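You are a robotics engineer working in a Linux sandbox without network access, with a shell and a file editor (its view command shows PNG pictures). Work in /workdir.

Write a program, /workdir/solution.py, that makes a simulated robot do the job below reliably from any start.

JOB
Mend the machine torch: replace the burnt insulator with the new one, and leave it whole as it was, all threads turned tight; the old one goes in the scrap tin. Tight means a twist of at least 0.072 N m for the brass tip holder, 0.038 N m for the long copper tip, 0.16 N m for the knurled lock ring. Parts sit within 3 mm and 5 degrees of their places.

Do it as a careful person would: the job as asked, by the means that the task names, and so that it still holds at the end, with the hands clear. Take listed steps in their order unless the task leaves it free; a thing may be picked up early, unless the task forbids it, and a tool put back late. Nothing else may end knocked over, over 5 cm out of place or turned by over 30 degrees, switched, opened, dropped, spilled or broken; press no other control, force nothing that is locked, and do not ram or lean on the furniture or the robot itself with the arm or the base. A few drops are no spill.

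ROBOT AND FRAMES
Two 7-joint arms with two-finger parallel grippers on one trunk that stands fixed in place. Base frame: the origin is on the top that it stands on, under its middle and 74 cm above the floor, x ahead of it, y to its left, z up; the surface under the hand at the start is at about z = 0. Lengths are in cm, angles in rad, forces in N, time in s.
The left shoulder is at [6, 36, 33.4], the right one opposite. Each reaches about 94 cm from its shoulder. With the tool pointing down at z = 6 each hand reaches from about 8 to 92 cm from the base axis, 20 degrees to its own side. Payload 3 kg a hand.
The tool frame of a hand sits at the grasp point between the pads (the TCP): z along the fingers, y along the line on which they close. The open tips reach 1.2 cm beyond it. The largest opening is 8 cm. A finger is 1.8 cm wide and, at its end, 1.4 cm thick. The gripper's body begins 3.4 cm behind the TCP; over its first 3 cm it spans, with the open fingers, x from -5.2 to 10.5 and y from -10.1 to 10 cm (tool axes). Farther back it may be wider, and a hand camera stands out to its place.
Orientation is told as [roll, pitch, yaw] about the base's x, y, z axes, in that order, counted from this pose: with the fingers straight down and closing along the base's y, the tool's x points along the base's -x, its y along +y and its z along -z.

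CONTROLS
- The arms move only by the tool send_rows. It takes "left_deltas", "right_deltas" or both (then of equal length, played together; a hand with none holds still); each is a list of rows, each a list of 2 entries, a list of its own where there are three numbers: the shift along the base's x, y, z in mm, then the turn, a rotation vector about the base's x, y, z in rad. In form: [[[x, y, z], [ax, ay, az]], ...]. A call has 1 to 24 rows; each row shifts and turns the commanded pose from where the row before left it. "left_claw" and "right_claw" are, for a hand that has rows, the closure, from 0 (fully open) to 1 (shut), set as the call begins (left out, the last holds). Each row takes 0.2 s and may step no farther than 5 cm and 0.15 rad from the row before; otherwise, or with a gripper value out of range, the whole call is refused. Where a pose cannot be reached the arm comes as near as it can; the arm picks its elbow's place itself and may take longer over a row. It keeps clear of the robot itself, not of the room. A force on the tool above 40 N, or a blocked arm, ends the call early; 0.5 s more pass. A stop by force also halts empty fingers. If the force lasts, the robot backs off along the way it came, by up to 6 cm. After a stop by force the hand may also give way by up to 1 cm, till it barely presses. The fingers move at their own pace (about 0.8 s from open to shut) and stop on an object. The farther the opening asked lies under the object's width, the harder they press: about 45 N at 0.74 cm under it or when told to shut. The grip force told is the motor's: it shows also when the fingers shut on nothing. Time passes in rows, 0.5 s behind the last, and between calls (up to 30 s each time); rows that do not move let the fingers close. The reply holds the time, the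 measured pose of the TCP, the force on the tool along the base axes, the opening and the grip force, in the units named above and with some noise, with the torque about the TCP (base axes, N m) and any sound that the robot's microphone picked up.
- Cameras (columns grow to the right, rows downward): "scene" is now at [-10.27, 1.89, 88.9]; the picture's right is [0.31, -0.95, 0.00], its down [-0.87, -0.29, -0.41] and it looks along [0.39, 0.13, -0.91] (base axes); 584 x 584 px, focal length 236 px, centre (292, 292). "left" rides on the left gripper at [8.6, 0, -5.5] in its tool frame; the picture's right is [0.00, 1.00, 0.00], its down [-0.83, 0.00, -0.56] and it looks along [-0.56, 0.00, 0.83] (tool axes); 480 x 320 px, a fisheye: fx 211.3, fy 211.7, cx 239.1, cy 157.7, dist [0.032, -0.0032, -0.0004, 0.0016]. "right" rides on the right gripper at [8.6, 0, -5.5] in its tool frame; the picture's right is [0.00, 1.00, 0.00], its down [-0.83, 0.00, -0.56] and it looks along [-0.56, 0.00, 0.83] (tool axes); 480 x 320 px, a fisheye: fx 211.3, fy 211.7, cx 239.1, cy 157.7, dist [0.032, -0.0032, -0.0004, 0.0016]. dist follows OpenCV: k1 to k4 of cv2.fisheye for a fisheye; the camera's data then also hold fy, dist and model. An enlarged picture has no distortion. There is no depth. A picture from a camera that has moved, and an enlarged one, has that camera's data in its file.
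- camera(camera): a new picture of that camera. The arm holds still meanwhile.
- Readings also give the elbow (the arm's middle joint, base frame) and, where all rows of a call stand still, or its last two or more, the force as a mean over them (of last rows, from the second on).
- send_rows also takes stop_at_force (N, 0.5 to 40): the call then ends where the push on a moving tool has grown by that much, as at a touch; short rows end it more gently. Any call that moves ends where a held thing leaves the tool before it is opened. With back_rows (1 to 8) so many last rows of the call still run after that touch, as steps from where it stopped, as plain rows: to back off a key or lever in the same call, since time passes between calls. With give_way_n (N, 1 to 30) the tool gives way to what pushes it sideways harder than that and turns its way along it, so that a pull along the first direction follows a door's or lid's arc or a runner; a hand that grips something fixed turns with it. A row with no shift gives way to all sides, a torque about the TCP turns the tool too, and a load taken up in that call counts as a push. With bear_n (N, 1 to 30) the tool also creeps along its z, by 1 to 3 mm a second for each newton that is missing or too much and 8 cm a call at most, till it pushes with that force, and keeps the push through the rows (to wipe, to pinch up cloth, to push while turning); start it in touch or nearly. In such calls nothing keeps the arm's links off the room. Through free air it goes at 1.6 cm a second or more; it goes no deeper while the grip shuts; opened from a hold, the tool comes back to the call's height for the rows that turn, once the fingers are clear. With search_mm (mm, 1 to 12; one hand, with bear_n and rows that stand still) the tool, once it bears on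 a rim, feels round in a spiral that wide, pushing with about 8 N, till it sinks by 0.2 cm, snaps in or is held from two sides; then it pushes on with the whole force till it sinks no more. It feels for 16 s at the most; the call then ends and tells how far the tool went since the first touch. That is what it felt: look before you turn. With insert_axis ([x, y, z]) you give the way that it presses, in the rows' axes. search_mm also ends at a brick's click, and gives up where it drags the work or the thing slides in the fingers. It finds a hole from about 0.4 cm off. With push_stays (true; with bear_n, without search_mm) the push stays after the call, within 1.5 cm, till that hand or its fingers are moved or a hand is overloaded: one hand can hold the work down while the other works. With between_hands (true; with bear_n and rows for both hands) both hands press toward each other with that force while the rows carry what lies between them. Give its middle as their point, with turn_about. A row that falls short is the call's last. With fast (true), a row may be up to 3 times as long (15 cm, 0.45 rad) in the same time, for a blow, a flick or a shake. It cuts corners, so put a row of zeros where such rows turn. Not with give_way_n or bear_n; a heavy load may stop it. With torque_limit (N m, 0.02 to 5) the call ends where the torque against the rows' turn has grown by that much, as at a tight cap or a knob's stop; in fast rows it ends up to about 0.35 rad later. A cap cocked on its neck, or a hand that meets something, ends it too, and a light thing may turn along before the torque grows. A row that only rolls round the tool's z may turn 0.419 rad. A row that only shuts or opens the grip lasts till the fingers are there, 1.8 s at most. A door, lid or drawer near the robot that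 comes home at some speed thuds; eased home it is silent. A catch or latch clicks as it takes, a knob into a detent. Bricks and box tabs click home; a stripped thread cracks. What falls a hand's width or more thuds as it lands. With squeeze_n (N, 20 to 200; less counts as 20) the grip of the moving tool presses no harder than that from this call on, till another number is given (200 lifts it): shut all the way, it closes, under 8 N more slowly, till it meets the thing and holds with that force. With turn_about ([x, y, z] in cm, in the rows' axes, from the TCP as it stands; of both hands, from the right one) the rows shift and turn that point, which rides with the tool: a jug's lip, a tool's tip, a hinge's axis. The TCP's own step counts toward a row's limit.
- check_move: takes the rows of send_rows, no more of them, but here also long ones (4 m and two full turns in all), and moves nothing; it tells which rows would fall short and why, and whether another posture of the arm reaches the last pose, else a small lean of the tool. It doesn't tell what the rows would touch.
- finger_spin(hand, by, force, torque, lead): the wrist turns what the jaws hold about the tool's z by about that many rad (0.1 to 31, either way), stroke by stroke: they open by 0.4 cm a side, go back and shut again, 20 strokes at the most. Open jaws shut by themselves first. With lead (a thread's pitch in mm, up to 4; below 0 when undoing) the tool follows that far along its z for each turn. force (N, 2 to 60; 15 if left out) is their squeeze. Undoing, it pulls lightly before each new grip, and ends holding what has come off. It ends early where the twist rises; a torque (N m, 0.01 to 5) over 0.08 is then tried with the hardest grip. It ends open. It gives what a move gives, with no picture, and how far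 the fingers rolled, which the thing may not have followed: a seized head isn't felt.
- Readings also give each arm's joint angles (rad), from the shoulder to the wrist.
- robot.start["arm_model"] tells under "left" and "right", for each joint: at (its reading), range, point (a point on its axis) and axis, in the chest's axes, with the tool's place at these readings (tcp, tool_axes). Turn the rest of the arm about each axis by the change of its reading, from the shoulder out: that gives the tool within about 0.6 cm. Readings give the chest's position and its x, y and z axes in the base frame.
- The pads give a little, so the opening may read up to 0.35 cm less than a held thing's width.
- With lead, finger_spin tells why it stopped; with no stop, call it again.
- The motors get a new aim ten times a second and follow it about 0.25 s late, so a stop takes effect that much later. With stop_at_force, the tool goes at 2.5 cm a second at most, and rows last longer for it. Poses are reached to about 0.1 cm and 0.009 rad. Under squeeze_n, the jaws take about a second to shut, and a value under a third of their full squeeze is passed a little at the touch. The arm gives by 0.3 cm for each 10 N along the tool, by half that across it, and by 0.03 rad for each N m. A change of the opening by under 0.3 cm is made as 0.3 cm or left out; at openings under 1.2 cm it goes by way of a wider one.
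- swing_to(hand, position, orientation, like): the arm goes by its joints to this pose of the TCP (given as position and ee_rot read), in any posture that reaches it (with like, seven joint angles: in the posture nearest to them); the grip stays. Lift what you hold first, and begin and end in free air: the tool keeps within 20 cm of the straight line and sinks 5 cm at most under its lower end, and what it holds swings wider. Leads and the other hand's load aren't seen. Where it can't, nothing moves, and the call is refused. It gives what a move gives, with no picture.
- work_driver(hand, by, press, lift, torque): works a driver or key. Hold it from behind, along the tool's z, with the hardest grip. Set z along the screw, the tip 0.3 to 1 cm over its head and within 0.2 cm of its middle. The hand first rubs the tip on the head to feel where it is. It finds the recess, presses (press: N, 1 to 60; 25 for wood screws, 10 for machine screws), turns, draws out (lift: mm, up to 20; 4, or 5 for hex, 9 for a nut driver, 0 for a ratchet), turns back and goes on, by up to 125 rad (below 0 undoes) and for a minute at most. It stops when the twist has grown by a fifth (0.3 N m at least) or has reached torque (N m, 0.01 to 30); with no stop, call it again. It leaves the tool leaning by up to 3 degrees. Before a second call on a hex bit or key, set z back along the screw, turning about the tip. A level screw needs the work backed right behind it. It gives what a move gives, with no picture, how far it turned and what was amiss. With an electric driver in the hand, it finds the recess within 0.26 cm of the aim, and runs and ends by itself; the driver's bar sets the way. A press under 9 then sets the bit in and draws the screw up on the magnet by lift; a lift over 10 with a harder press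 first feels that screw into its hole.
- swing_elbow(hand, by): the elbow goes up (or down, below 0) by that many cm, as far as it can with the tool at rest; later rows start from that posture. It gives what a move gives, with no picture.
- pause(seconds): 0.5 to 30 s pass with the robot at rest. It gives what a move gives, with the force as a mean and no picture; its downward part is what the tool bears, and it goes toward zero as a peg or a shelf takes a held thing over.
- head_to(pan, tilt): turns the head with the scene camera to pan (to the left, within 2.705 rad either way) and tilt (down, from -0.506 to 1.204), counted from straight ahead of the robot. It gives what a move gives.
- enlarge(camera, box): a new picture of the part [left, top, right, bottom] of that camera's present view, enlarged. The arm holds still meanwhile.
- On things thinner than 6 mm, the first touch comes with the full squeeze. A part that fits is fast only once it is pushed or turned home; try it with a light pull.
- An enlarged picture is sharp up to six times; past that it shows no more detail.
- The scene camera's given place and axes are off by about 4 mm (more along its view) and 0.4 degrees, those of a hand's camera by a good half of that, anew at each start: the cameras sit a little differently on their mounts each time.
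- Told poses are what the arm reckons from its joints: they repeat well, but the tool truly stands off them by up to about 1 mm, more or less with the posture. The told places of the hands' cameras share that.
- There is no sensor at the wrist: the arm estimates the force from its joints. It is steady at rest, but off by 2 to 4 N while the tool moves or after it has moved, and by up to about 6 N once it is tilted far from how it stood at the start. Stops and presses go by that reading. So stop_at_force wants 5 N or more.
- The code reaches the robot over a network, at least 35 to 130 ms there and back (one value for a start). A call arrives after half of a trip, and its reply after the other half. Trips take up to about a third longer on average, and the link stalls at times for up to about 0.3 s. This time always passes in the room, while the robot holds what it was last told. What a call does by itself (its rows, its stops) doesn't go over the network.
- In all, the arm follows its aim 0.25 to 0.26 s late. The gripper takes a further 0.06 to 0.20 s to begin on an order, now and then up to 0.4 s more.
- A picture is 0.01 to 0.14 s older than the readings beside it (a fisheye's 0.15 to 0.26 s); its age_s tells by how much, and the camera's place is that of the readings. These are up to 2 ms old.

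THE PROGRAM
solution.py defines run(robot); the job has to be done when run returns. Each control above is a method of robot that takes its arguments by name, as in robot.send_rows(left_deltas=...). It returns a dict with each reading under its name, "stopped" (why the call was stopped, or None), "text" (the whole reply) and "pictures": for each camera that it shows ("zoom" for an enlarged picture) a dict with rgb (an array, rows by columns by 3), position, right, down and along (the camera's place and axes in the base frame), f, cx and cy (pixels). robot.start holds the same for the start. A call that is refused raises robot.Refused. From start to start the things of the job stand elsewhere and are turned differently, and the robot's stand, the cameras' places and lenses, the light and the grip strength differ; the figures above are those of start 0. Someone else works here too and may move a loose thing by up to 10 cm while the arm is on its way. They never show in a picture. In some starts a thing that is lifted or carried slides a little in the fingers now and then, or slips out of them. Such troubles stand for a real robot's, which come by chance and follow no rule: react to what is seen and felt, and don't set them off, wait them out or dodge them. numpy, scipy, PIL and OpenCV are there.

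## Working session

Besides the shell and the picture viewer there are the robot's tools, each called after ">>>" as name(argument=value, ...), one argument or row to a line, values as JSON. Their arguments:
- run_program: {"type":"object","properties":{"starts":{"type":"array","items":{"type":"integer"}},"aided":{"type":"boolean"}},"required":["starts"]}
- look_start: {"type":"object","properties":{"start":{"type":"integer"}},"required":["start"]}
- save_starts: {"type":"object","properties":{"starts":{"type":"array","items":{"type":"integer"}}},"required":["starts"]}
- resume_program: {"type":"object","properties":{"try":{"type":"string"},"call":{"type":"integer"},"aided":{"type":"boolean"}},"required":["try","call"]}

Start 0 reads:
time_s: 0.0
left_position: [62.38, 28.45, 32.5]
left_ee_rot: [0.0, 0.0, 0.0]
left_contact_force: [0.0, 0.0, 0.0]
left_torque: [0.0, 0.0, 0.0]
left_width: 8.01
left_finger_force: 0.1
left_joint angles: [0.08, 0.07, 0.054, 2.0, -0.003, 1.072, 0.136]
left_elbow: [16.3, 34.69, 64.41]
right_position: [61.53, -29.88, 31.77]
right_ee_rot: [0.0, 0.002, 0.002]
right_contact_force: [0.0, 0.0, 0.0]
right_torque: [0.0, 0.0, 0.0]
right_width: 8.01
right_finger_force: 0.1
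right_joint angles: [0.077, 0.047, 0.033, 2.049, -0.002, 1.047, 0.11]
right_elbow: [15.69, -35.01, 64.6]
chest position: [-0.02, -0.01, 33.4]
chest axes: [[1.0, 0.0, 0.0], [0.0, 1.0, 0.0], [0.0, 0.0, 1.0]]
head pan, tilt: [0.319, 1.148]
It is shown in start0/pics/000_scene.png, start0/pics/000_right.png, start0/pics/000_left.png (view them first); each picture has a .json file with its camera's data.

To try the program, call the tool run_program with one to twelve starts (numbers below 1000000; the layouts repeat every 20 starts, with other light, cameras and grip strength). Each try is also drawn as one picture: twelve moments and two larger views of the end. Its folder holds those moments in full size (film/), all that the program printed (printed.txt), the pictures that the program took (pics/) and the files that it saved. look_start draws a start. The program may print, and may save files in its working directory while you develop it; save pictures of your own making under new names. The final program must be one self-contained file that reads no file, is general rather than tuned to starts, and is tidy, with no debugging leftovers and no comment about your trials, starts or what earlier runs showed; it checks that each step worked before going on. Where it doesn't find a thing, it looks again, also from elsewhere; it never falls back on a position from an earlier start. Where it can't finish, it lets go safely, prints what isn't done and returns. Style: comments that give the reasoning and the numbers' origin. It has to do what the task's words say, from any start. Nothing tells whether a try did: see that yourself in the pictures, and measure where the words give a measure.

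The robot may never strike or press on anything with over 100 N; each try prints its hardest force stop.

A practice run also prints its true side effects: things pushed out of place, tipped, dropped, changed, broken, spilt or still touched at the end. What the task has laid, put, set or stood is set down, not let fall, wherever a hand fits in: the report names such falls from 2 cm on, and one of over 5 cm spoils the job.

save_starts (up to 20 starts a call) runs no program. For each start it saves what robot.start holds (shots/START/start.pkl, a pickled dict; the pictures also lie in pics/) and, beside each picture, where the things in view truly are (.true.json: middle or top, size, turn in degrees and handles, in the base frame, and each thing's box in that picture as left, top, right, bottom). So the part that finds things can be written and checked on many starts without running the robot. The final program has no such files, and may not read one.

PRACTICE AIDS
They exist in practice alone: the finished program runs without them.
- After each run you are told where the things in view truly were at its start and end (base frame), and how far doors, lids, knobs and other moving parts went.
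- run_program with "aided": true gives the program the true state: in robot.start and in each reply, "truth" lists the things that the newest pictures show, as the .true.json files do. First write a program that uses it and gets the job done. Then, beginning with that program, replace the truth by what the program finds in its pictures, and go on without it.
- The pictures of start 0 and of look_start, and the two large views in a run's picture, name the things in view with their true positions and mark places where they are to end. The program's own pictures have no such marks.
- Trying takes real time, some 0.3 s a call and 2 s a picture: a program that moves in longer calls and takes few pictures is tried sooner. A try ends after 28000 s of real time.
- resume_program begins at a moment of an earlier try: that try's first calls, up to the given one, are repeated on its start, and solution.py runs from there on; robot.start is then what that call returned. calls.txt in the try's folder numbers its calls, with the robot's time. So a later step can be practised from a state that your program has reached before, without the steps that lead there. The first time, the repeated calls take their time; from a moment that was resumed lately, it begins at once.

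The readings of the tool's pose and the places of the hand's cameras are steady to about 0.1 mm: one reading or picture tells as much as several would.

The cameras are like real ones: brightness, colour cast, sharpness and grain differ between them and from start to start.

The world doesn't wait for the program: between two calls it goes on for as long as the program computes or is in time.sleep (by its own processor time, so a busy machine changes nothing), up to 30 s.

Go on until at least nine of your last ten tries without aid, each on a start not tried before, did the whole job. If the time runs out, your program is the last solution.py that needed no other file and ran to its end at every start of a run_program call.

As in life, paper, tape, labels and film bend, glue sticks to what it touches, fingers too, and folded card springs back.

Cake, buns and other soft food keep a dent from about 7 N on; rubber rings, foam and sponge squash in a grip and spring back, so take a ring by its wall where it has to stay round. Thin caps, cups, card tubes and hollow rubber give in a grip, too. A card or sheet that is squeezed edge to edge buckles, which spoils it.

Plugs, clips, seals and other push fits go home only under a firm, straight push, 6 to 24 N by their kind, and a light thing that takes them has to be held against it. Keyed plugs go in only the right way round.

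```bash
cd /workdir; ls -laR . | head -50; cat start0/pics/*.json; nproc; free -g; python3 -c "import cv2,scipy,numpy;print(cv2.__version__,scipy.__version__,numpy.__version__)"
```

```text
.:
total 16
drwxr-xr-x  4 agent agent 4096 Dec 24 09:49 .
drwxr-xr-x 22 root  root  4096 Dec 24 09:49 ..
drwxr-xr-x  2 agent agent 4096 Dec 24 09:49 pics
drwxr-xr-x  3 agent agent 4096 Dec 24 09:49 start0

./pics:
total 8
drwxr-xr-x 2 agent agent 4096 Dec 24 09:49 .
drwxr-xr-x 4 agent agent 4096 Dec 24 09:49 ..

./start0:
total 12
drwxr-xr-x 3 agent agent 4096 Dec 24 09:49 .
drwxr-xr-x 4 agent agent 4096 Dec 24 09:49 ..
drwxr-xr-x 2 agent agent 4096 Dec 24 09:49 pics

./start0/pics:
total 864
drwxr-xr-x 2 agent agent   4096 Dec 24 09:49 .
drwxr-xr-x 3 agent agent   4096 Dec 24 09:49 ..
-rw-r--r-- 1 agent agent    270 Jan  1  1970 000_left.json
-rw-r--r-- 1 agent agent 190614 Jan  1  1970 000_left.png
-rw-r--r-- 1 agent agent    270 Jan  1  1970 000_right.json
-rw-r--r-- 1 agent agent 183083 Jan  1  1970 000_right.png
-rw-r--r-- 1 agent agent    193 Jan  1  1970 000_scene.json
-rw-r--r-- 1 agent agent 486078 Jan  1  1970 000_scene.png
{"position": [53.89, 28.46, 37.86], "right": [0.0016, 1.0, -0.0005], "down": [0.8269, -0.0011, 0.5624], "along": [0.5624, -0.0012, -0.8269], "f": 211.3, "cx": 239.1, "cy": 157.7, "fy": 211.7, "dist": [0.032, -0.0032, -0.0004, 0.0016], "model": "fisheye", "age_s": 0.244}{"position": [53.02, -29.91, 37.19], "right": [-0.0002, 1.0, -0.001], "down": [0.8279, 0.0008, 0.5608], "along": [0.5608, -0.0007, -0.8279], "f": 211.3, "cx": 239.1, "cy": 157.7, "fy": 211.7, "dist": [0.032, -0.0032, -0.0004, 0.0016], "model": "fisheye", "age_s": 0.244}{"position": [-10.27, 1.89, 88.9], "right": [0.3132, -0.9497, 0.0], "down": [-0.866, -0.2856, -0.4105], "along": [0.3899,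 0.1286, -0.9119], "f": 236.2, "cx": 292.0, "cy": 292.0, "age_s": 0.033}2
               total        used        free      shared  buff/cache   available
Mem:               3           0           3           0           0           3
Swap:              0           0           0
4.12.0 1.16.1 2.3.5
```

View /workdir/start0/pics/000_scene.png

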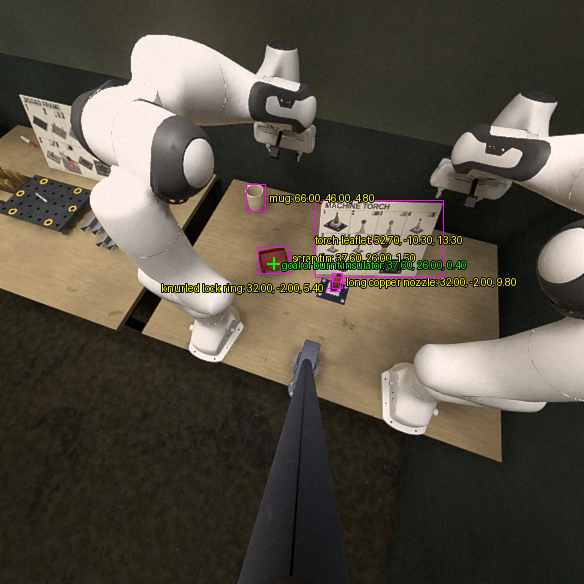

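View /workdir/start0/pics/000_right.png

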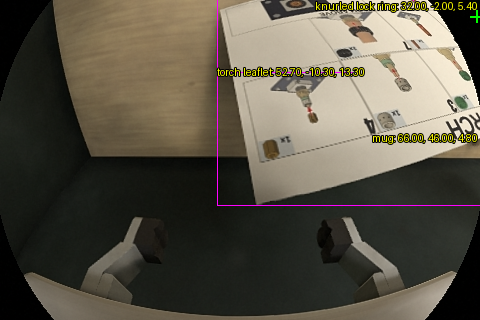

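View /workdir/start0/pics/000_left.png

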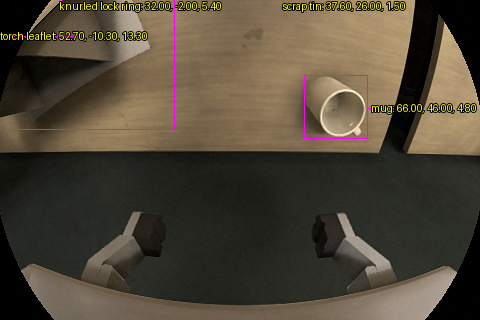

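>>> save_starts(
  starts=[0,1,2,3,4,5,6,7,8,9,10,11,12,13,14,15,16,17,18,19],
)

```text
shots/0: start.pkl, pics/000_scene.true.json, pics/000_right.true.json, pics/000_left.true.json
shots/1: start.pkl, pics/000_scene.true.json, pics/000_right.true.json, pics/000_left.true.json
shots/2: start.pkl, pics/000_scene.true.json, pics/000_right.true.json, pics/000_left.true.json
shots/3: start.pkl, pics/000_scene.true.json, pics/000_right.true.json, pics/000_left.true.json
shots/4: start.pkl, pics/000_scene.true.json, pics/000_right.true.json, pics/000_left.true.json
shots/5: start.pkl, pics/000_scene.true.json, pics/000_right.true.json, pics/000_left.true.json
shots/6: start.pkl, pics/000_scene.true.json, pics/000_right.true.json, pics/000_left.true.json
shots/7: start.pkl, pics/000_scene.true.json, pics/000_right.true.json, pics/000_left.true.json
shots/8: start.pkl, pics/000_scene.true.json, pics/000_right.true.json, pics/000_left.true.json
shots/9: start.pkl, pics/000_scene.true.json, pics/000_right.true.json, pics/000_left.true.json
shots/10: start.pkl, pics/000_scene.true.json, pics/000_right.true.json, pics/000_left.true.json
shots/11: start.pkl, pics/000_scene.true.json, pics/000_right.true.json, pics/000_left.true.json
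shots/12: start.pkl, pics/000_scene.true.json, pics/000_right.true.json, pics/000_left.true.json
shots/13: start.pkl, pics/000_scene.true.json, pics/000_right.true.json, pics/000_left.true.json
shots/14: start.pkl, pics/000_scene.true.json, pics/000_right.true.json, pics/000_left.true.json
shots/15: start.pkl, pics/000_scene.true.json, pics/000_right.true.json, pics/000_left.true.json
shots/16: start.pkl, pics/000_scene.true.json, pics/000_right.true.json, pics/000_left.true.json
shots/17: start.pkl, pics/000_scene.true.json, pics/000_right.true.json, pics/000_left.true.json
shots/18: start.pkl, pics/000_scene.true.json, pics/000_right.true.json, pics/000_left.true.json
shots/19: start.pkl, pics/000_scene.true.json, pics/000_right.true.json, pics/000_left.true.json
```

```bash
cd /workdir; ls -R shots/0; cat shots/0/pics/000_scene.true.json; echo; python3 -c "
import pickle
s=pickle.load(open('shots/0/start.pkl','rb'))
for k,v in s.items():
    if k=='pictures':
        for c,p in v.items(): print(c,{a:(b if a!='rgb' else b.shape) for a,b in p.items()})
    else: print(k,repr(v))
"
```

```text
shots/0:
pics
start.pkl

shots/0/pics:
000_left.json
000_left.png
000_left.true.json
000_right.json
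000_right.png
000_right.true.json
000_scene.json
000_scene.png
000_scene.true.json
{"time_s": 0.0, "things": [{"name": "long copper nozzle", "centre": [32.0, -2.0, 9.8], "size": [3.1, 2.9, 8.8], "yaw": -90.0, "tilt": 0, "foot_top_z": [5.4, 14.2], "box": [332, 273, 342, 288]}, {"name": "knurled lock ring", "centre": [32.0, -2.0, 5.4], "size": [3.9, 3.7, 1.7], "yaw": -90.0, "tilt": 0, "foot_top_z": [4.5, 6.2], "box": [330, 281, 340, 291]}, {"name": "scrap tin", "top": [37.6, 26.0, 0.4], "size": [10.8, 8.8], "yaw": -59.0}, {"name": "torch leaflet", "centre": [52.7, -10.3, 13.3], "size": [42.0, 19.3, 26.5], "yaw": -73.0, "tilt": 0, "foot_top_z": [0.0, 26.5], "box": [315, 200, 443, 277]}, {"name": "mug", "centre": [66.0, 46.0, 4.8], "size": [11.6, 7.8, 9.5], "yaw": 50.0, "tilt": 0, "foot_top_z": [0.0, 9.5], "handles": [[69.4, 50.1, 5.6]], "box": [246, 184, 265, 211]}, {"name": "scrap tin", "centre": [37.6, 26.0, 1.5], "size": [12.0, 10.0, 3.0], "yaw": -59.0, "tilt": 0, "foot_top_z": [0.0, 3.0], "box": [258, 247, 289, 273]}]}
stopped None
text 'time_s: 0.0\nleft_position: [62.38, 28.45, 32.5]\nleft_ee_rot: [0.0, 0.0, 0.0]\nleft_contact_force: [0.0, 0.0, 0.0]\nleft_torque: [0.0, 0.0, 0.0]\nleft_width: 8.01\nleft_finger_force: 0.1\nleft_joint angles: [0.08, 0.07, 0.054, 2.0, -0.003, 1.072, 0.136]\nleft_elbow: [16.3, 34.69, 64.41]\nright_position: [61.53, -29.88, 31.77]\nright_ee_rot: [0.0, 0.002, 0.002]\nright_contact_force: [0.0, 0.0, 0.0]\nright_torque: [0.0, 0.0, 0.0]\nright_width: 8.01\nright_finger_force: 0.1\nright_joint angles: [0.077, 0.047, 0.033, 2.049, -0.002, 1.047, 0.11]\nright_elbow: [15.69, -35.01, 64.6]\nchest position: [-0.02, -0.01, 33.4]\nchest axes: [[1.0, 0.0, 0.0], [0.0, 1.0, 0.0], [0.0, 0.0, 1.0]]\nhead pan, tilt: [0.319, 1.148]'
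time_s 0.0
left_position [62.38, 28.45, 32.5]
left_ee_rot [0.0, 0.0, 0.0]
left_contact_force [0.0, 0.0, 0.0]
left_torque [0.0, 0.0, 0.0]
left_width 8.01
left_finger_force 0.1
left_joint angles [0.08, 0.07, 0.054, 2.0, -0.003, 1.072, 0.136]
left_elbow [16.3, 34.69, 64.41]
right_position [61.53, -29.88, 31.77]
right_ee_rot [0.0, 0.002, 0.002]
right_contact_force [0.0, 0.0, 0.0]
right_torque [0.0, 0.0, 0.0]
right_width 8.01
right_finger_force 0.1
right_joint angles [0.077, 0.047, 0.033, 2.049, -0.002, 1.047, 0.11]
right_elbow [15.69, -35.01, 64.6]
chest position [-0.02, -0.01, 33.4]
chest axes [[1.0, 0.0, 0.0], [0.0, 1.0, 0.0], [0.0, 0.0, 1.0]]
head pan, tilt [0.319, 1.148]
scene {'position': array([-10.27,   1.89,  88.9 ]), 'right': array([ 0.3132, -0.9497,  0.    ]), 'down': array([-0.866 , -0.2856, -0.4105]), 'along': array([ 0.3899,  0.1286, -0.9119]), 'f': 236.2, 'cx': 292.0, 'cy': 292.0, 'age_s': 0.033, 'rgb': (584, 584, 3)}
right {'position': array([ 53.02, -29.91,  37.19]), 'right': array([-2.e-04,  1.e+00, -1.e-03]), 'down': array([8.279e-01, 8.000e-04, 5.608e-01]), 'along': array([ 5.608e-01, -7.000e-04, -8.279e-01]), 'f': 211.3, 'cx': 239.1, 'cy': 157.7, 'fy': 211.7, 'dist': array([ 0.032 , -0.0032, -0.0004,  0.0016]), 'model': 'fisheye', 'age_s': 0.244, 'rgb': (320, 480, 3)}
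left {'position': array([53.89, 28.46, 37.86]), 'right': array([ 1.6e-03,  1.0e+00, -5.0e-04]), 'down': array([ 0.8269, -0.0011,  0.5624]), 'along': array([ 0.5624, -0.0012, -0.8269]), 'f': 211.3, 'cx': 239.1, 'cy': 157.7, 'fy': 211.7, 'dist': array([ 0.032 , -0.0032, -0.0004,  0.0016]), 'model': 'fisheye', 'age_s': 0.244, 'rgb': (320, 480, 3)}
arm_model {'left': {'at': [0.07941, 0.06964, 0.0548, 2.00067, -0.00419, 1.07163, 0.13579], 'range': [[-2.86234, 2.86234], [-1.72788, 1.72788], [-2.86234, 2.86234], [0.10472, 3.03687], [-2.86234, 2.86234], [-0.57596, 3.12414], [-3.64774, 2.07694]], 'point': [[6.0, 36.0, 0.0], [6.0, 36.0, 0.0], [8.19, 35.83, 31.53], [16.35, 34.72, 30.95], [53.67, 29.65, 19.81], [53.67, 29.65, 19.81], [62.38, 28.45, 9.1]], 'axis': [[0.0, 0.0, -1.0], [0.0794, 0.9968, 0.0], [-0.0694, 0.0055, -0.9976], [0.1337, 0.991, -0.0038], [-0.8697, 0.1191, 0.4789], [0.1357, 0.9908, -0.0001], [0.0002, 0.0001, 1.0]], 'slides': [False, False, False, False, False, False, False], 'tcp': [62.38, 28.45, -0.9], 'tool_axes': [[-1.0, 0.0003, 0.0002], [0.0003, 1.0, -0.0001], [-0.0002, -0.0001, -1.0]]}, 'right': {'at': [0.07714, 0.0473, 0.03316, 2.04832, -0.00262, 1.0479, 0.10996], 'range': [[-2.86234, 2.86234], [-1.72788, 1.72788], [-2.86234, 2.86234], [0.10472, 3.03687], [-2.86234, 2.86234], [-0.57596, 3.12414], [-3.64774, 2.07694]], 'point': [[6.0, -36.0, 0.0], [6.0, -36.0, 0.0], [7.49, -35.88, 31.57], [15.68, -34.98, 31.18], [52.82, -30.85, 19.08], [52.82, -30.85, 19.08], [61.55, -29.88, 8.36]], 'axis': [[0.0, 0.0, 1.0], [-0.077, 0.997, 0.0], [0.0472, 0.0036, 0.9989], [-0.11, 0.9939, 0.0016], [0.8601, 0.096, -0.501], [-0.1113, 0.9938, -0.0006], [-0.0017, -0.0008, -1.0]], 'slides': [False, False, False, False, False, False, False], 'tcp': [61.53, -29.89, -1.64], 'tool_axes':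 [[-1.0, -0.0016, 0.0017], [-0.0016, 1.0, -0.0008], [-0.0017, -0.0008, -1.0]]}}
```

```bash
cd /workdir; python3 -c "
import json,pickle,numpy as np
for i in range(20):
    s=pickle.load(open(f'shots/{i}/start.pkl','rb'))
    print(i,s['left_position'],s['right_position'],s['head pan, tilt'],s['pictures']['scene']['position'],s['pictures']['scene']['f'],s['chest position'], s['arm_model']['left']['point'][0])
    seen={}
    for c in ['scene','left','right']:
        for t in json.load(open(f'shots/{i}/pics/000_{c}.true.json'))['things']:
            if 'centre' in t: seen[t['name']]=t
    for n,t in seen.items(): print('    ',n,t['centre'],t['size'],t['yaw'],t['tilt'])
"
python3 -c "
from PIL import Image
W=Image.new('RGB',(584*3,584*2))
for k in range(6):
    W.paste(Image.open(f'/workdir/shots/{k}/pics/000_scene.png'),((k%3)*584,(k//3)*584))
W.save('/tmp/m.png')"
```

```text
0 [62.38, 28.45, 32.5] [61.53, -29.88, 31.77] [0.319, 1.148] [-10.27   1.89  88.9 ] 236.2 [-0.02, -0.01, 33.4] [6.0, 36.0, 0.0]
     long copper nozzle [32.0, -2.0, 9.8] [3.1, 2.9, 8.8] -90.0 0
     knurled lock ring [32.0, -2.0, 5.4] [3.9, 3.7, 1.7] -90.0 0
     torch leaflet [52.7, -10.3, 13.3] [42.0, 19.3, 26.5] -73.0 0
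     mug [66.0, 46.0, 4.8] [11.6, 7.8, 9.5] 50.0 0
     scrap tin [37.6, 26.0, 1.5] [12.0, 10.0, 3.0] -59.0 0Traceback (most recent call last):
  File "<string>", line 5, in <module>
    print(i,s['left_position'],s['right_position'],s['head pan, tilt'],s['pictures']['scene']['position'],s['pictures']['scene']['f'],s['chest position'], s['arm_model']['left']['point'][0])
                                                   ~^^^^^^^^^^^^^^^^^^
KeyError: 'head pan, tilt'
```

View /tmp/m.png

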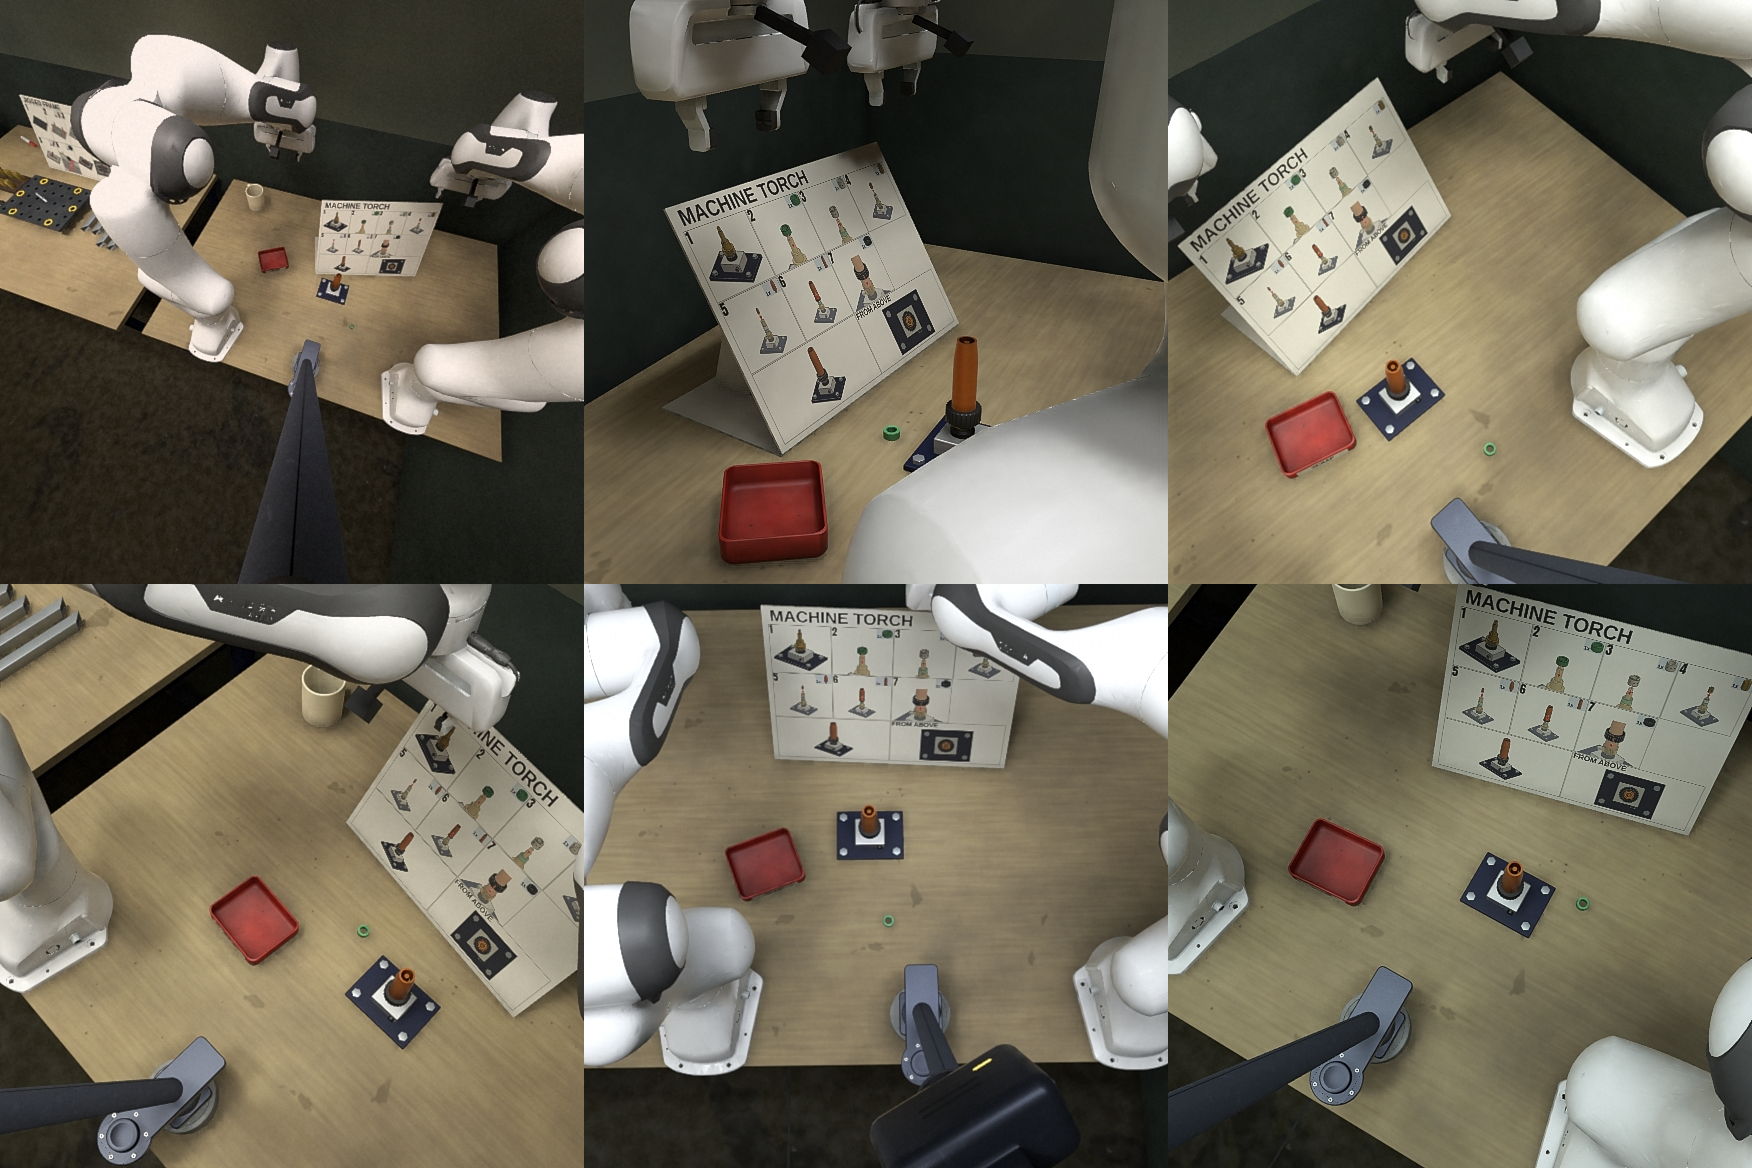

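```bash
cd /workdir; python3 -c "
import json,pickle,numpy as np
for i in range(20):
    s=pickle.load(open(f'shots/{i}/start.pkl','rb'))
    p=s['pictures']['scene']
    print(i,s['left_position'],s['right_position'],s.get('head pan, tilt'),p['position'],p['f'],p['rgb'].shape,p.get('model'), s['arm_model']['left']['point'][0], s['chest position'])
    for h in ['left']:
        q=s['pictures'][h]; print('   cam',np.round(q['position']-np.array(s[h+'_position']),1),np.round(q['along'],2),np.round(q['right'],2),q['f'],q['rgb'].shape,q.get('model'), s[h+'_ee_rot'])
    seen={}
    for c in ['scene','left','right']:
        for t in json.load(open(f'shots/{i}/pics/000_{c}.true.json'))['things']:
            if 'centre' in t: seen[t['name']]=t
    print('    ','; '.join(f'{n} {t[\"centre\"][:2]} {t[\"yaw\"]}' for n,t in seen.items()))
"
python3 -c "
from PIL import Image
W=Image.new('RGB',(400*5,400*3))
for k in range(14):
    W.paste(Image.open(f'/workdir/shots/{k+6}/pics/000_scene.png').resize((400,400)),((k%5)*400,(k//5)*400))
W.save('/tmp/m.png')"
```

```text
0 [62.38, 28.45, 32.5] [61.53, -29.88, 31.77] [0.319, 1.148] [-10.27   1.89  88.9 ] 236.2 (584, 584, 3) None [6.0, 36.0, 0.0] [-0.02, -0.01, 33.4]
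   cam [-8.5  0.   5.4] [ 0.56 -0.   -0.83] [ 0.  1. -0.] 211.3 (320, 480, 3) fisheye [0.0, 0.0, 0.0]
     long copper nozzle [32.0, -2.0] -90.0; knurled lock ring [32.0, -2.0] -90.0; torch leaflet [52.7, -10.3] -73.0; mug [66.0, 46.0] 50.0; scrap tin [37.6, 26.0] -59.0
1 [48.36, 3.8, 38.21] [54.08, -39.27, 35.16] None [ 5.24 60.83 51.69] 802.3 (584, 584, 3) None [6.0, 36.0, 0.0] [-0.0, -0.01, 33.41]
   cam [-8.6  0.   5.4] [ 0.56 -0.   -0.83] [ 0.  1. -0.] 211.3 (320, 480, 3) fisheye [0.0, 0.0, 0.0]
     new insulator [40.5, -11.5] 62.0; long copper nozzle [32.0, -12.0] -90.0; long copper tip [32.0, -12.0] -90.0; knurled lock ring [32.0, -12.0] -90.0; torch leaflet [56.8, -24.0] -96.0; scrap tin [44.1, 7.6] -56.0
2 [55.55, 6.86, 34.81] [48.39, -40.51, 37.75] None [ -6.78   8.43 101.38] 635.3 (584, 584, 3) None [6.0, 36.0, 0.0] [-0.01, 0.0, 33.4]
   cam [-8.6 -0.   5.4] [ 0.56 -0.   -0.83] [-0.  1. -0.] 211.3 (320, 480, 3) fisheye [0.0, 0.0, 0.0]
     new insulator [11.0, -12.4] 93.0; long copper nozzle [27.0, -7.0] -90.0; long copper tip [27.0, -7.0] -90.0; knurled lock ring [27.0, -7.0] -90.0; torch leaflet [55.0, -14.9] -79.0; scrap tin [31.2, 7.7] -104.0
3 [48.06, 6.69, 40.86] [48.57, -29.38, 31.84] None [  3.89 -18.83  97.82] 636.1 (584, 584, 3) None [6.0, 36.0, 0.0] [-0.01, 0.01, 33.39]
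   cam [-8.6 -0.1  5.4] [ 0.56 -0.   -0.83] [ 0.  1. -0.] 211.3 (320, 480, 3) fisheye [0.0, 0.0, 0.0]
     new insulator [37.3, -1.1] 19.0; long copper nozzle [32.0, -12.0] -90.0; long copper tip [32.0, -12.0] -90.0; knurled lock ring [32.0, -12.0] -90.0; torch leaflet [56.1, -7.7] -100.0
4 [47.37, 41.81, 31.95] [55.43, -7.83, 34.03] None [ -9.88   7.19 138.43] 802.3 (584, 584, 3) None [6.0, 36.0, 0.0] [0.0, 0.0, 33.39]
   cam [-8.6  0.   5.4] [ 0.56  0.   -0.83] [0. 1. 0.] 211.3 (320, 480, 3) fisheye [0.0, 0.0, -0.002]
     new insulator [16.3, 5.0] 64.0; long copper nozzle [32.0, 8.0] -90.0; long copper tip [32.0, 8.0] -90.0; knurled lock ring [32.0, 8.0] -90.0; torch leaflet [55.2, 3.8] -93.0; mug [66.0, 56.0] 50.0; scrap tin [26.5, 26.5] -70.0
5 [52.66, 17.32, 32.96] [56.81, -35.12, 32.77] None [ -1.04 -14.02 106.81] 720.3 (584, 584, 3) None [6.0, 36.0, 0.0] [0.0, -0.01, 33.42]
   cam [-8.5 -0.   5.4] [ 0.56 -0.   -0.83] [0. 1. 0.] 211.3 (320, 480, 3) fisheye [0.0, 0.0, 0.0]
     new insulator [31.3, -17.6] 144.0; long copper nozzle [27.0, -7.0] -90.0; long copper tip [27.0, -7.0] -90.0; knurled lock ring [27.0, -7.0] -90.0; torch leaflet [53.9, -4.4] -77.0; mug [61.0, 41.0] 50.0
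6 [48.06, 6.72, 36.53] [41.11, -41.86, 37.91] None [  5.18 -12.08 104.84] 636.2 (584, 584, 3) None [6.0, 36.0, 0.0] [-0.01, 0.02, 33.41]
   cam [-8.6 -0.   5.4] [ 0.56  0.   -0.83] [-0.  1.  0.] 211.3 (320, 480, 3) fisheye [0.0, 0.0, 0.002]
     new insulator [32.1, -21.9] -70.0; long copper nozzle [27.0, -12.0] -90.0; long copper tip [27.0, -12.0] -90.0; knurled lock ring [27.0, -12.0] -90.0; torch leaflet [57.3, -9.0] -94.0; scrap tin [22.7, 15.4] -107.0; mug [61.0, 36.0] 50.0
7 [56.53, 25.94, 37.72] [52.99, -26.89, 32.34] None [ -5.99   3.1  103.77] 591.6 (584, 584, 3) None [6.0, 36.0, 0.0] [0.01, -0.01, 33.4]
   cam [-8.6 -0.   5.4] [ 0.56  0.   -0.83] [-0.  1.  0.] 211.3 (320, 480, 3) fisheye [0.0, 0.0, 0.0]
     new insulator [18.2, -18.4] -144.0; long copper nozzle [32.0, -2.0] -90.0; long copper tip [32.0, -2.0] -90.0; knurled lock ring [32.0, -2.0] -90.0; torch leaflet [55.9, -0.6] -91.0; mug [66.0, 46.0] 50.0; scrap tin [32.6, 27.9] -87.0
8 [59.19, 35.81, 32.82] [59.5, -11.12, 41.34] None [ 2.22 -2.61 99.53] 641.2 (584, 584, 3) None [6.0, 36.0, 0.0] [-0.0, 0.0, 33.4]
   cam [-8.6  0.   5.4] [ 0.56  0.   -0.83] [-0.  1.  0.] 211.3 (320, 480, 3) fisheye [0.0, 0.0, 0.0]
     new insulator [33.6, -18.9] 87.0; long copper nozzle [32.0, 8.0] -90.0; long copper tip [32.0, 8.0] -90.0; knurled lock ring [32.0, 8.0] -90.0; torch leaflet [62.1, 13.0] -102.0; mug [66.0, 56.0] 50.0; scrap tin [36.0, 23.0] -121.0
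9 [62.29, 23.79, 35.79] [52.5, -25.34, 32.33] None [-37.37  45.93  46.72] 718.6 (584, 584, 3) None [6.0, 36.0, 0.0] [-0.01, -0.01, 33.41]
   cam [-8.5  0.   5.4] [ 0.56  0.   -0.83] [0. 1. 0.] 211.3 (320, 480, 3) fisheye [0.0, 0.0, 0.0]
     new insulator [28.9, -24.9] -65.0; long copper nozzle [32.0, -2.0] -90.0; long copper tip [32.0, -2.0] -90.0; knurled lock ring [32.0, -2.0] -90.0; torch leaflet [59.1, -7.3] -78.0; mug [66.0, 46.0] 50.0
10 [50.5, 26.48, 35.13] [52.76, -20.11, 31.82] None [13.57 83.97 40.18] 802.3 (584, 584, 3) None [6.0, 36.0, 0.0] [0.01, 0.0, 33.39]
   cam [-8.5  0.   5.4] [ 0.56 -0.   -0.83] [ 0.  1. -0.] 211.3 (320, 480, 3) fisheye [0.0, 0.0, 0.0]
     new insulator [19.6, -2.7] -177.0; long copper nozzle [32.0, -2.0] -90.0; long copper tip [32.0, -2.0] -90.0; knurled lock ring [32.0, -2.0] -90.0; torch leaflet [57.9, -0.1] -94.0; mug [66.0, 46.0] 50.0
11 [60.36, 17.53, 31.93] [62.19, -30.39, 33.43] None [29.68 79.17 43.11] 590.0 (584, 584, 3) None [6.0, 36.0, 0.0] [-0.02, -0.01, 33.39]
   cam [-8.5  0.1  5.4] [ 0.56 -0.   -0.83] [-0.  1. -0.] 211.3 (320, 480, 3) fisheye [0.0, 0.0, 0.001]
     new insulator [29.8, -18.3] -86.0; long copper nozzle [32.0, -2.0] -90.0; knurled lock ring [32.0, -2.0] -90.0; torch leaflet [59.6, -3.8] -108.0; mug [66.0, 46.0] 50.0
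12 [62.16, 30.13, 34.93] [48.66, -27.86, 36.31] None [-12.03 -24.61  93.71] 635.2 (584, 584, 3) None [6.0, 36.0, 0.0] [-0.01, 0.0, 33.41]
   cam [-8.6  0.   5.4] [ 0.56 -0.   -0.83] [-0.  1. -0.] 211.3 (320, 480, 3) fisheye [-0.002, 0.0, 0.0]
     new insulator [31.3, -15.4] -176.0; long copper nozzle [27.0, -2.0] -90.0; long copper tip [27.0, -2.0] -90.0; knurled lock ring [27.0, -2.0] -90.0; torch leaflet [55.3, -11.2] -106.0; mug [61.0, 46.0] 50.0
13 [63.7, 20.58, 40.48] [55.26, -30.53, 36.17] [0.272, 1.201] [-10.57   1.51  88.6 ] 256.2 (584, 584, 3) None [6.0, 36.0, 0.0] [0.0, 0.02, 33.41]
   cam [-8.6  0.   5.4] [ 0.56 -0.   -0.83] [0. 1. 0.] 211.3 (320, 480, 3) fisheye [0.0, 0.0, 0.0]
     new insulator [36.4, -16.3] 116.0; long copper nozzle [32.0, -7.0] -90.0; long copper tip [32.0, -7.0] -90.0; knurled lock ring [32.0, -7.0] -90.0; torch leaflet [52.8, 6.6] -92.0; mug [66.0, 41.0] 50.0
14 [59.64, 13.54, 37.6] [43.35, -27.73, 40.24] None [  9.14  -4.02 105.7 ] 583.7 (584, 584, 3) None [6.0, 36.0, 0.0] [-0.02, 0.0, 33.4]
   cam [-8.5 -0.   5.4] [ 0.56 -0.   -0.83] [0. 1. 0.] 211.3 (320, 480, 3) fisheye [0.0, 0.0, 0.0]
     new insulator [17.8, -13.5] -145.0; long copper nozzle [32.0, -7.0] -90.0; long copper tip [32.0, -7.0] -90.0; knurled lock ring [32.0, -7.0] -90.0; torch leaflet [61.5, -2.1] -80.0; scrap tin [39.2, 13.6] -70.0; mug [66.0, 41.0] 50.0
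15 [55.91, 8.26, 32.93] [56.61, -37.58, 42.41] None [ -4.08 -26.27 107.22] 634.3 (584, 584, 3) None [6.0, 36.0, 0.0] [0.0, -0.0, 33.39]
   cam [-8.6 -0.   5.4] [ 0.56 -0.   -0.83] [ 0.  1. -0.] 211.3 (320, 480, 3) fisheye [0.0, 0.0, 0.0]
     new insulator [38.3, -13.8] -38.0; long copper nozzle [27.0, -7.0] -90.0; long copper tip [27.0, -7.0] -90.0; knurled lock ring [27.0, -7.0] -90.0; torch leaflet [56.5, -13.1] -78.0; mug [61.0, 41.0] 50.0
16 [48.29, 4.8, 39.11] [44.22, -34.65, 40.8] None [  1.63  -2.87 103.22] 780.2 (584, 584, 3) None [6.0, 36.0, 0.0] [0.01, 0.0, 33.39]
   cam [-8.5 -0.   5.4] [ 0.56 -0.   -0.83] [0. 1. 0.] 211.3 (320, 480, 3) fisheye [0.002, 0.004, -0.002]
     new insulator [25.2, -22.7] -105.0; long copper nozzle [32.0, -12.0] -90.0; long copper tip [32.0, -12.0] -90.0; knurled lock ring [32.0, -12.0] -90.0; torch leaflet [51.7, -3.9] -89.0
17 [62.13, 13.3, 34.37] [51.28, -33.88, 38.31] None [ 14.71 -62.1   88.42] 802.3 (584, 584, 3) None [6.0, 36.0, 0.0] [-0.0, 0.02, 33.42]
   cam [-8.6  0.   5.4] [ 0.56 -0.   -0.83] [0. 1. 0.] 211.3 (320, 480, 3) fisheye [0.0, 0.002, 0.0]
     new insulator [24.0, -19.6] 143.0; long copper nozzle [32.0, -12.0] -90.0; long copper tip [32.0, -12.0] -90.0; knurled lock ring [32.0, -12.0] -90.0; torch leaflet [55.3, -22.3] -77.0; mug [66.0, 36.0] 50.0; scrap tin [44.6, 12.4] -101.0
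18 [51.59, 30.89, 41.05] [56.13, -7.2, 33.91] None [-75.06  70.85  42.78] 783.6 (584, 584, 3) None [6.0, 36.0, 0.0] [0.01, 0.01, 33.4]
   cam [-8.6  0.   5.4] [ 0.56  0.   -0.83] [-0.  1.  0.] 211.3 (320, 480, 3) fisheye [0.0, 0.0, 0.0]
     new insulator [22.4, -12.4] 76.0; long copper nozzle [27.0, 3.0] -90.0; long copper tip [27.0, 3.0] -90.0; knurled lock ring [27.0, 3.0] -90.0; torch leaflet [53.9, -10.0] -75.0; mug [61.0, 51.0] 50.0
19 [49.51, 27.66, 42.09] [58.76, -17.72, 39.88] [0.302, 1.201] [-10.62   1.68  88.6 ] 298.2 (584, 584, 3) None [6.0, 36.0, 0.0] [-0.02, 0.01, 33.41]
   cam [-8.6  0.1  5.4] [ 0.56 -0.   -0.83] [-0.  1. -0.] 211.3 (320, 480, 3) fisheye [0.0, 0.0, 0.0]
     new insulator [29.6, -14.7] -78.0; long copper nozzle [27.0, 3.0] -90.0; long copper tip [27.0, 3.0] -90.0; knurled lock ring [27.0, 3.0] -90.0; torch leaflet [50.2, 14.6] -85.0
```

View /tmp/m.png

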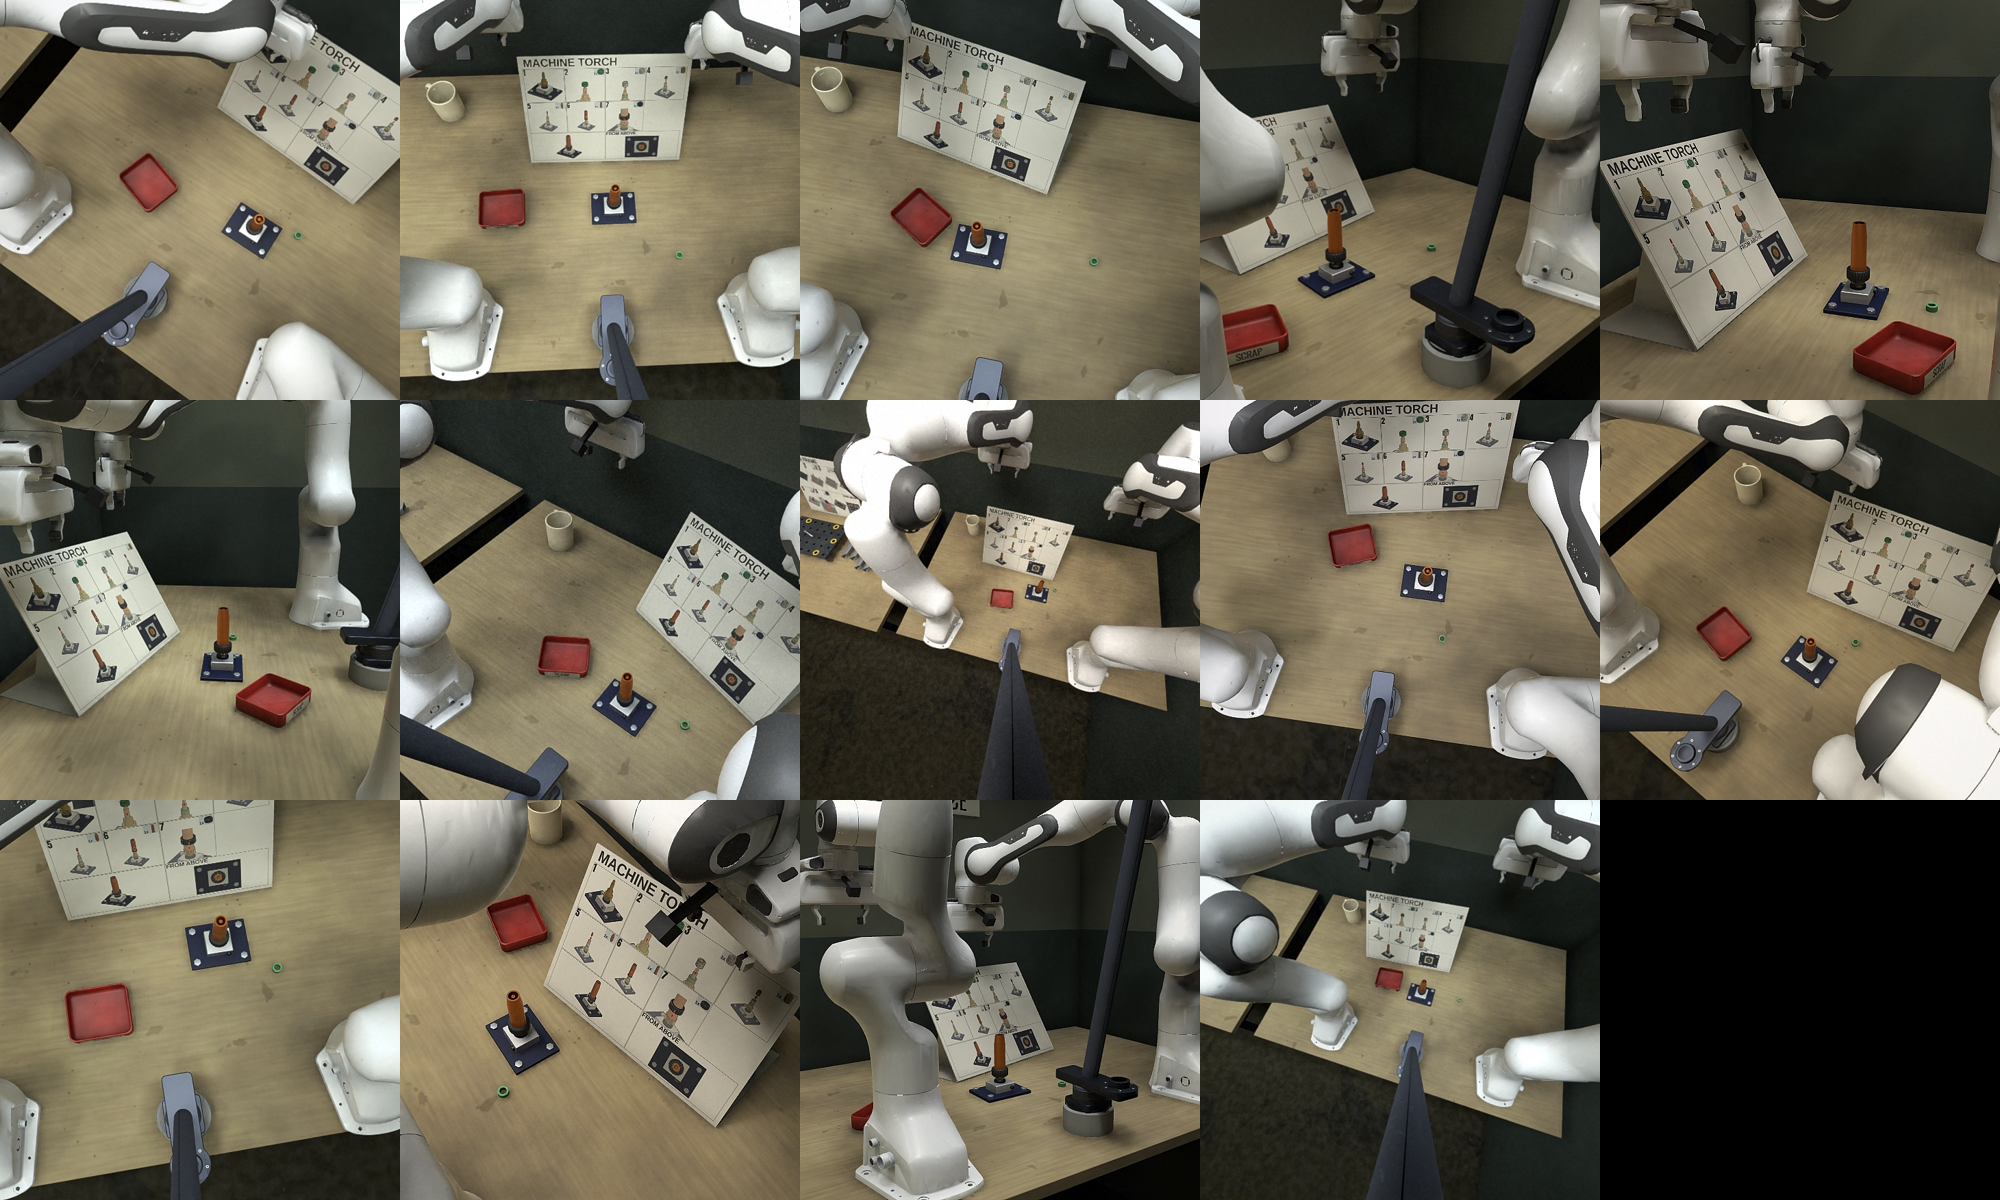

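```bash
cd /workdir; cat > solution.py <<'EOF'
import numpy as np, os, json
from scipy.spatial.transform import Rotation as Rot
def run(robot):
    print(os.getcwd(), [m for m in dir(robot) if not m.startswith('_')])
    s = robot.start
    print(s.get('truth'))
    def go(h, cur, p, claw=None):
        d = (np.array(p) - np.array(cur)) * 10
        n = int(np.ceil(np.linalg.norm(d) / 40))
        r = robot.send_rows(**{h + '_deltas': [[list(d / n), [0, 0, 0]]] * n})
        print(r['text'], list(r['pictures']))
        return r
    r = go('right', s['right_position'], [40, -10, 34])
    r = go('right', r['right_position'], [38, -10, 28])
    r = robot.camera(camera='right')
    print(r['text'])
    for box in ([60,0,420,240],[100,20,240,130],[240,20,380,130],[100,110,240,220],[240,110,380,220]):
        r = robot.enlarge(camera='right', box=box)
        print(r['text'], {k:(v if k!='rgb' else v.shape) for k,v in r['pictures']['zoom'].items()})
    r = robot.enlarge(camera='scene', box=[310,190,450,310])
    r = go('right', r['right_position'] if 'right_position' in r else [38,-10,28], [24, -2, 22])
    r = robot.camera(camera='right')
    r = robot.enlarge(camera='right', box=[160,40,320,220])
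    print(r.get('truth'))
EOF
```

```text
(no output)
```

>>> run_program(
  starts=[0],
  aided=true,
)

```text
start 0: the program ran to its end; ended at 5 s after 12 calls; force stops 0; side effects: none; picture: runs/002_start0/film.png
truly, at the start (base frame, cm): long copper nozzle middle [32.0, -2.0, 9.8], turned -90.0 degrees; knurled lock ring middle [32.0, -2.0, 5.4], turned -90.0 degrees; scrap tin top [37.6, 26.0, 0.4], turned -59.0 degrees; torch leaflet middle [52.7, -10.3, 13.3], turned -73.0 degrees; mug middle [66.0, 46.0, 4.8], turned 50.0 degrees; scrap tin middle [37.6, 26.0, 1.5], turned -59.0 degrees
truly, at the end (base frame, cm): new insulator middle [19.9, -12.7, 0.5], turned 115.0 degrees; long copper nozzle middle [32.0, -2.0, 9.8], turned -90.0 degrees; long copper tip middle [32.0, -2.0, 12.5], turned -90.0 degrees; knurled lock ring middle [32.0, -2.0, 5.4], turned -90.0 degrees; scrap tin top [37.6, 26.0, 0.4], turned -59.0 degrees; torch leaflet middle [52.7, -10.3, 13.3], turned -73.0 degrees; mug middle [66.0, 46.0, 4.8], turned 50.0 degrees; scrap tin middle [37.6, 26.0, 1.5], turned -59.0 degrees
cy': 509.5, 'age_s': 0.25, 'rgb': (480, 480, 3)}
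2.88 times; it has an f, cx and cy of its own {'position': array([ 29.56, -10.03,  33.45]), 'right': array([-7.0e-04,  1.0e+00, -1.3e-03]), 'down': array([0.8276, 0.0014, 0.5613]), 'along': array([ 5.613e-01, -6.000e-04, -8.276e-01]), 'f': 608.1, 'cx': 477.3, 'cy': 213.8, 'age_s': 0.244, 'rgb': (480, 480, 3)}
2.86 times; it has an f, cx and cy of its own {'position': array([ 29.57, -10.03,  33.45]), 'right': array([-7.0e-04,  1.0e+00, -1.3e-03]), 'down': array([0.8276, 0.0014, 0.5613]), 'along': array([ 5.613e-01, -6.000e-04, -8.276e-01]), 'f': 604.0, 'cx': -2.7, 'cy': 213.8, 'age_s': 0.238, 'rgb': (480, 480, 3)}
time_s: 5.2
left_position: [62.38, 28.45, 32.49]
left_ee_rot: [0.0, 0.0, 0.0]
left_contact_force: [-0.6, -0.4, -1.0]
left_torque: [0.03, -0.05, 0.0]
left_width: 8.01
left_finger_force: 0.1
left_joint angles: [0.08, 0.07, 0.054, 2.0, -0.003, 1.072, 0.136]
left_elbow: [16.4, 34.7, 64.4]
right_position: [24.04, -1.98, 22.03]
right_ee_rot: [-0.004, -0.002, 0.0]
right_contact_force: [1.7, 0.0, 0.8]
right_torque: [-0.05, 0.08, 0.17]
right_width: 8.01
right_finger_force: 0.1
right_joint angles: [0.522, -0.37, 0.593, 2.723, 0.297, 0.756, 0.864]
right_elbow: [-0.71, -34.51, 65.31]
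right joints allow a turn about the tool's z of: [1.745, -5.411]
chest position: [-0.02, -0.01, 33.4]
chest axes: [[1.0, 0.0, 0.0], [0.0, 1.0, 0.0], [0.0, 0.0, 1.0]]
head pan, tilt: [0.319, 1.148] []
[{'name': 'new insulator', 'centre': [19.9, -12.7, 0.5], 'size': [2.0, 1.9, 1.0], 'yaw': 115.0, 'tilt': 0, 'foot_top_z': [0.0, 1.0]}, {'name': 'long copper nozzle', 'centre': [32.0, -2.0, 9.8], 'size': [3.1, 2.9, 8.8], 'yaw': -90.0, 'tilt': 0, 'foot_top_z': [5.4, 14.2]}, {'name': 'long copper tip', 'centre': [32.0, -2.0, 12.5], 'size': [1.0, 1.0, 2.9], 'yaw': -90.0, 'tilt': 0, 'foot_top_z': [11.1, 14.0]}, {'name': 'knurled lock ring', 'centre': [32.0, -2.0, 5.4], 'size': [3.9, 3.7, 1.7], 'yaw': -90.0, 'tilt': 0, 'foot_top_z': [4.5, 6.2]}, {'name': 'scrap tin', 'top': [37.6, 26.0, 0.4], 'size': [10.8, 8.8], 'yaw': -59.0}, {'name': 'torch leaflet', 'centre': [52.7, -10.3, 13.3], 'size': [42.0, 19.3, 26.5], 'yaw': -73.0, 'tilt': 0, 'foot_top_z': [0.0, 26.5]}, {'name': 'mug', 'centre': [66.0, 46.0, 4.8], 'size': [11.6, 7.8, 9.5], 'yaw': 50.0, 'tilt': 0, 'foot_top_z': [0.0, 9.5], 'handles': [[69.4, 50.1, 5.6]]}, {'name': 'scrap tin', 'centre': [37.6, 26.0, 1.5], 'size': [12.0, 10.0, 3.0], 'yaw': -59.0, 'tilt': 0, 'foot_top_z': [0.0, 3.0]}]
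```

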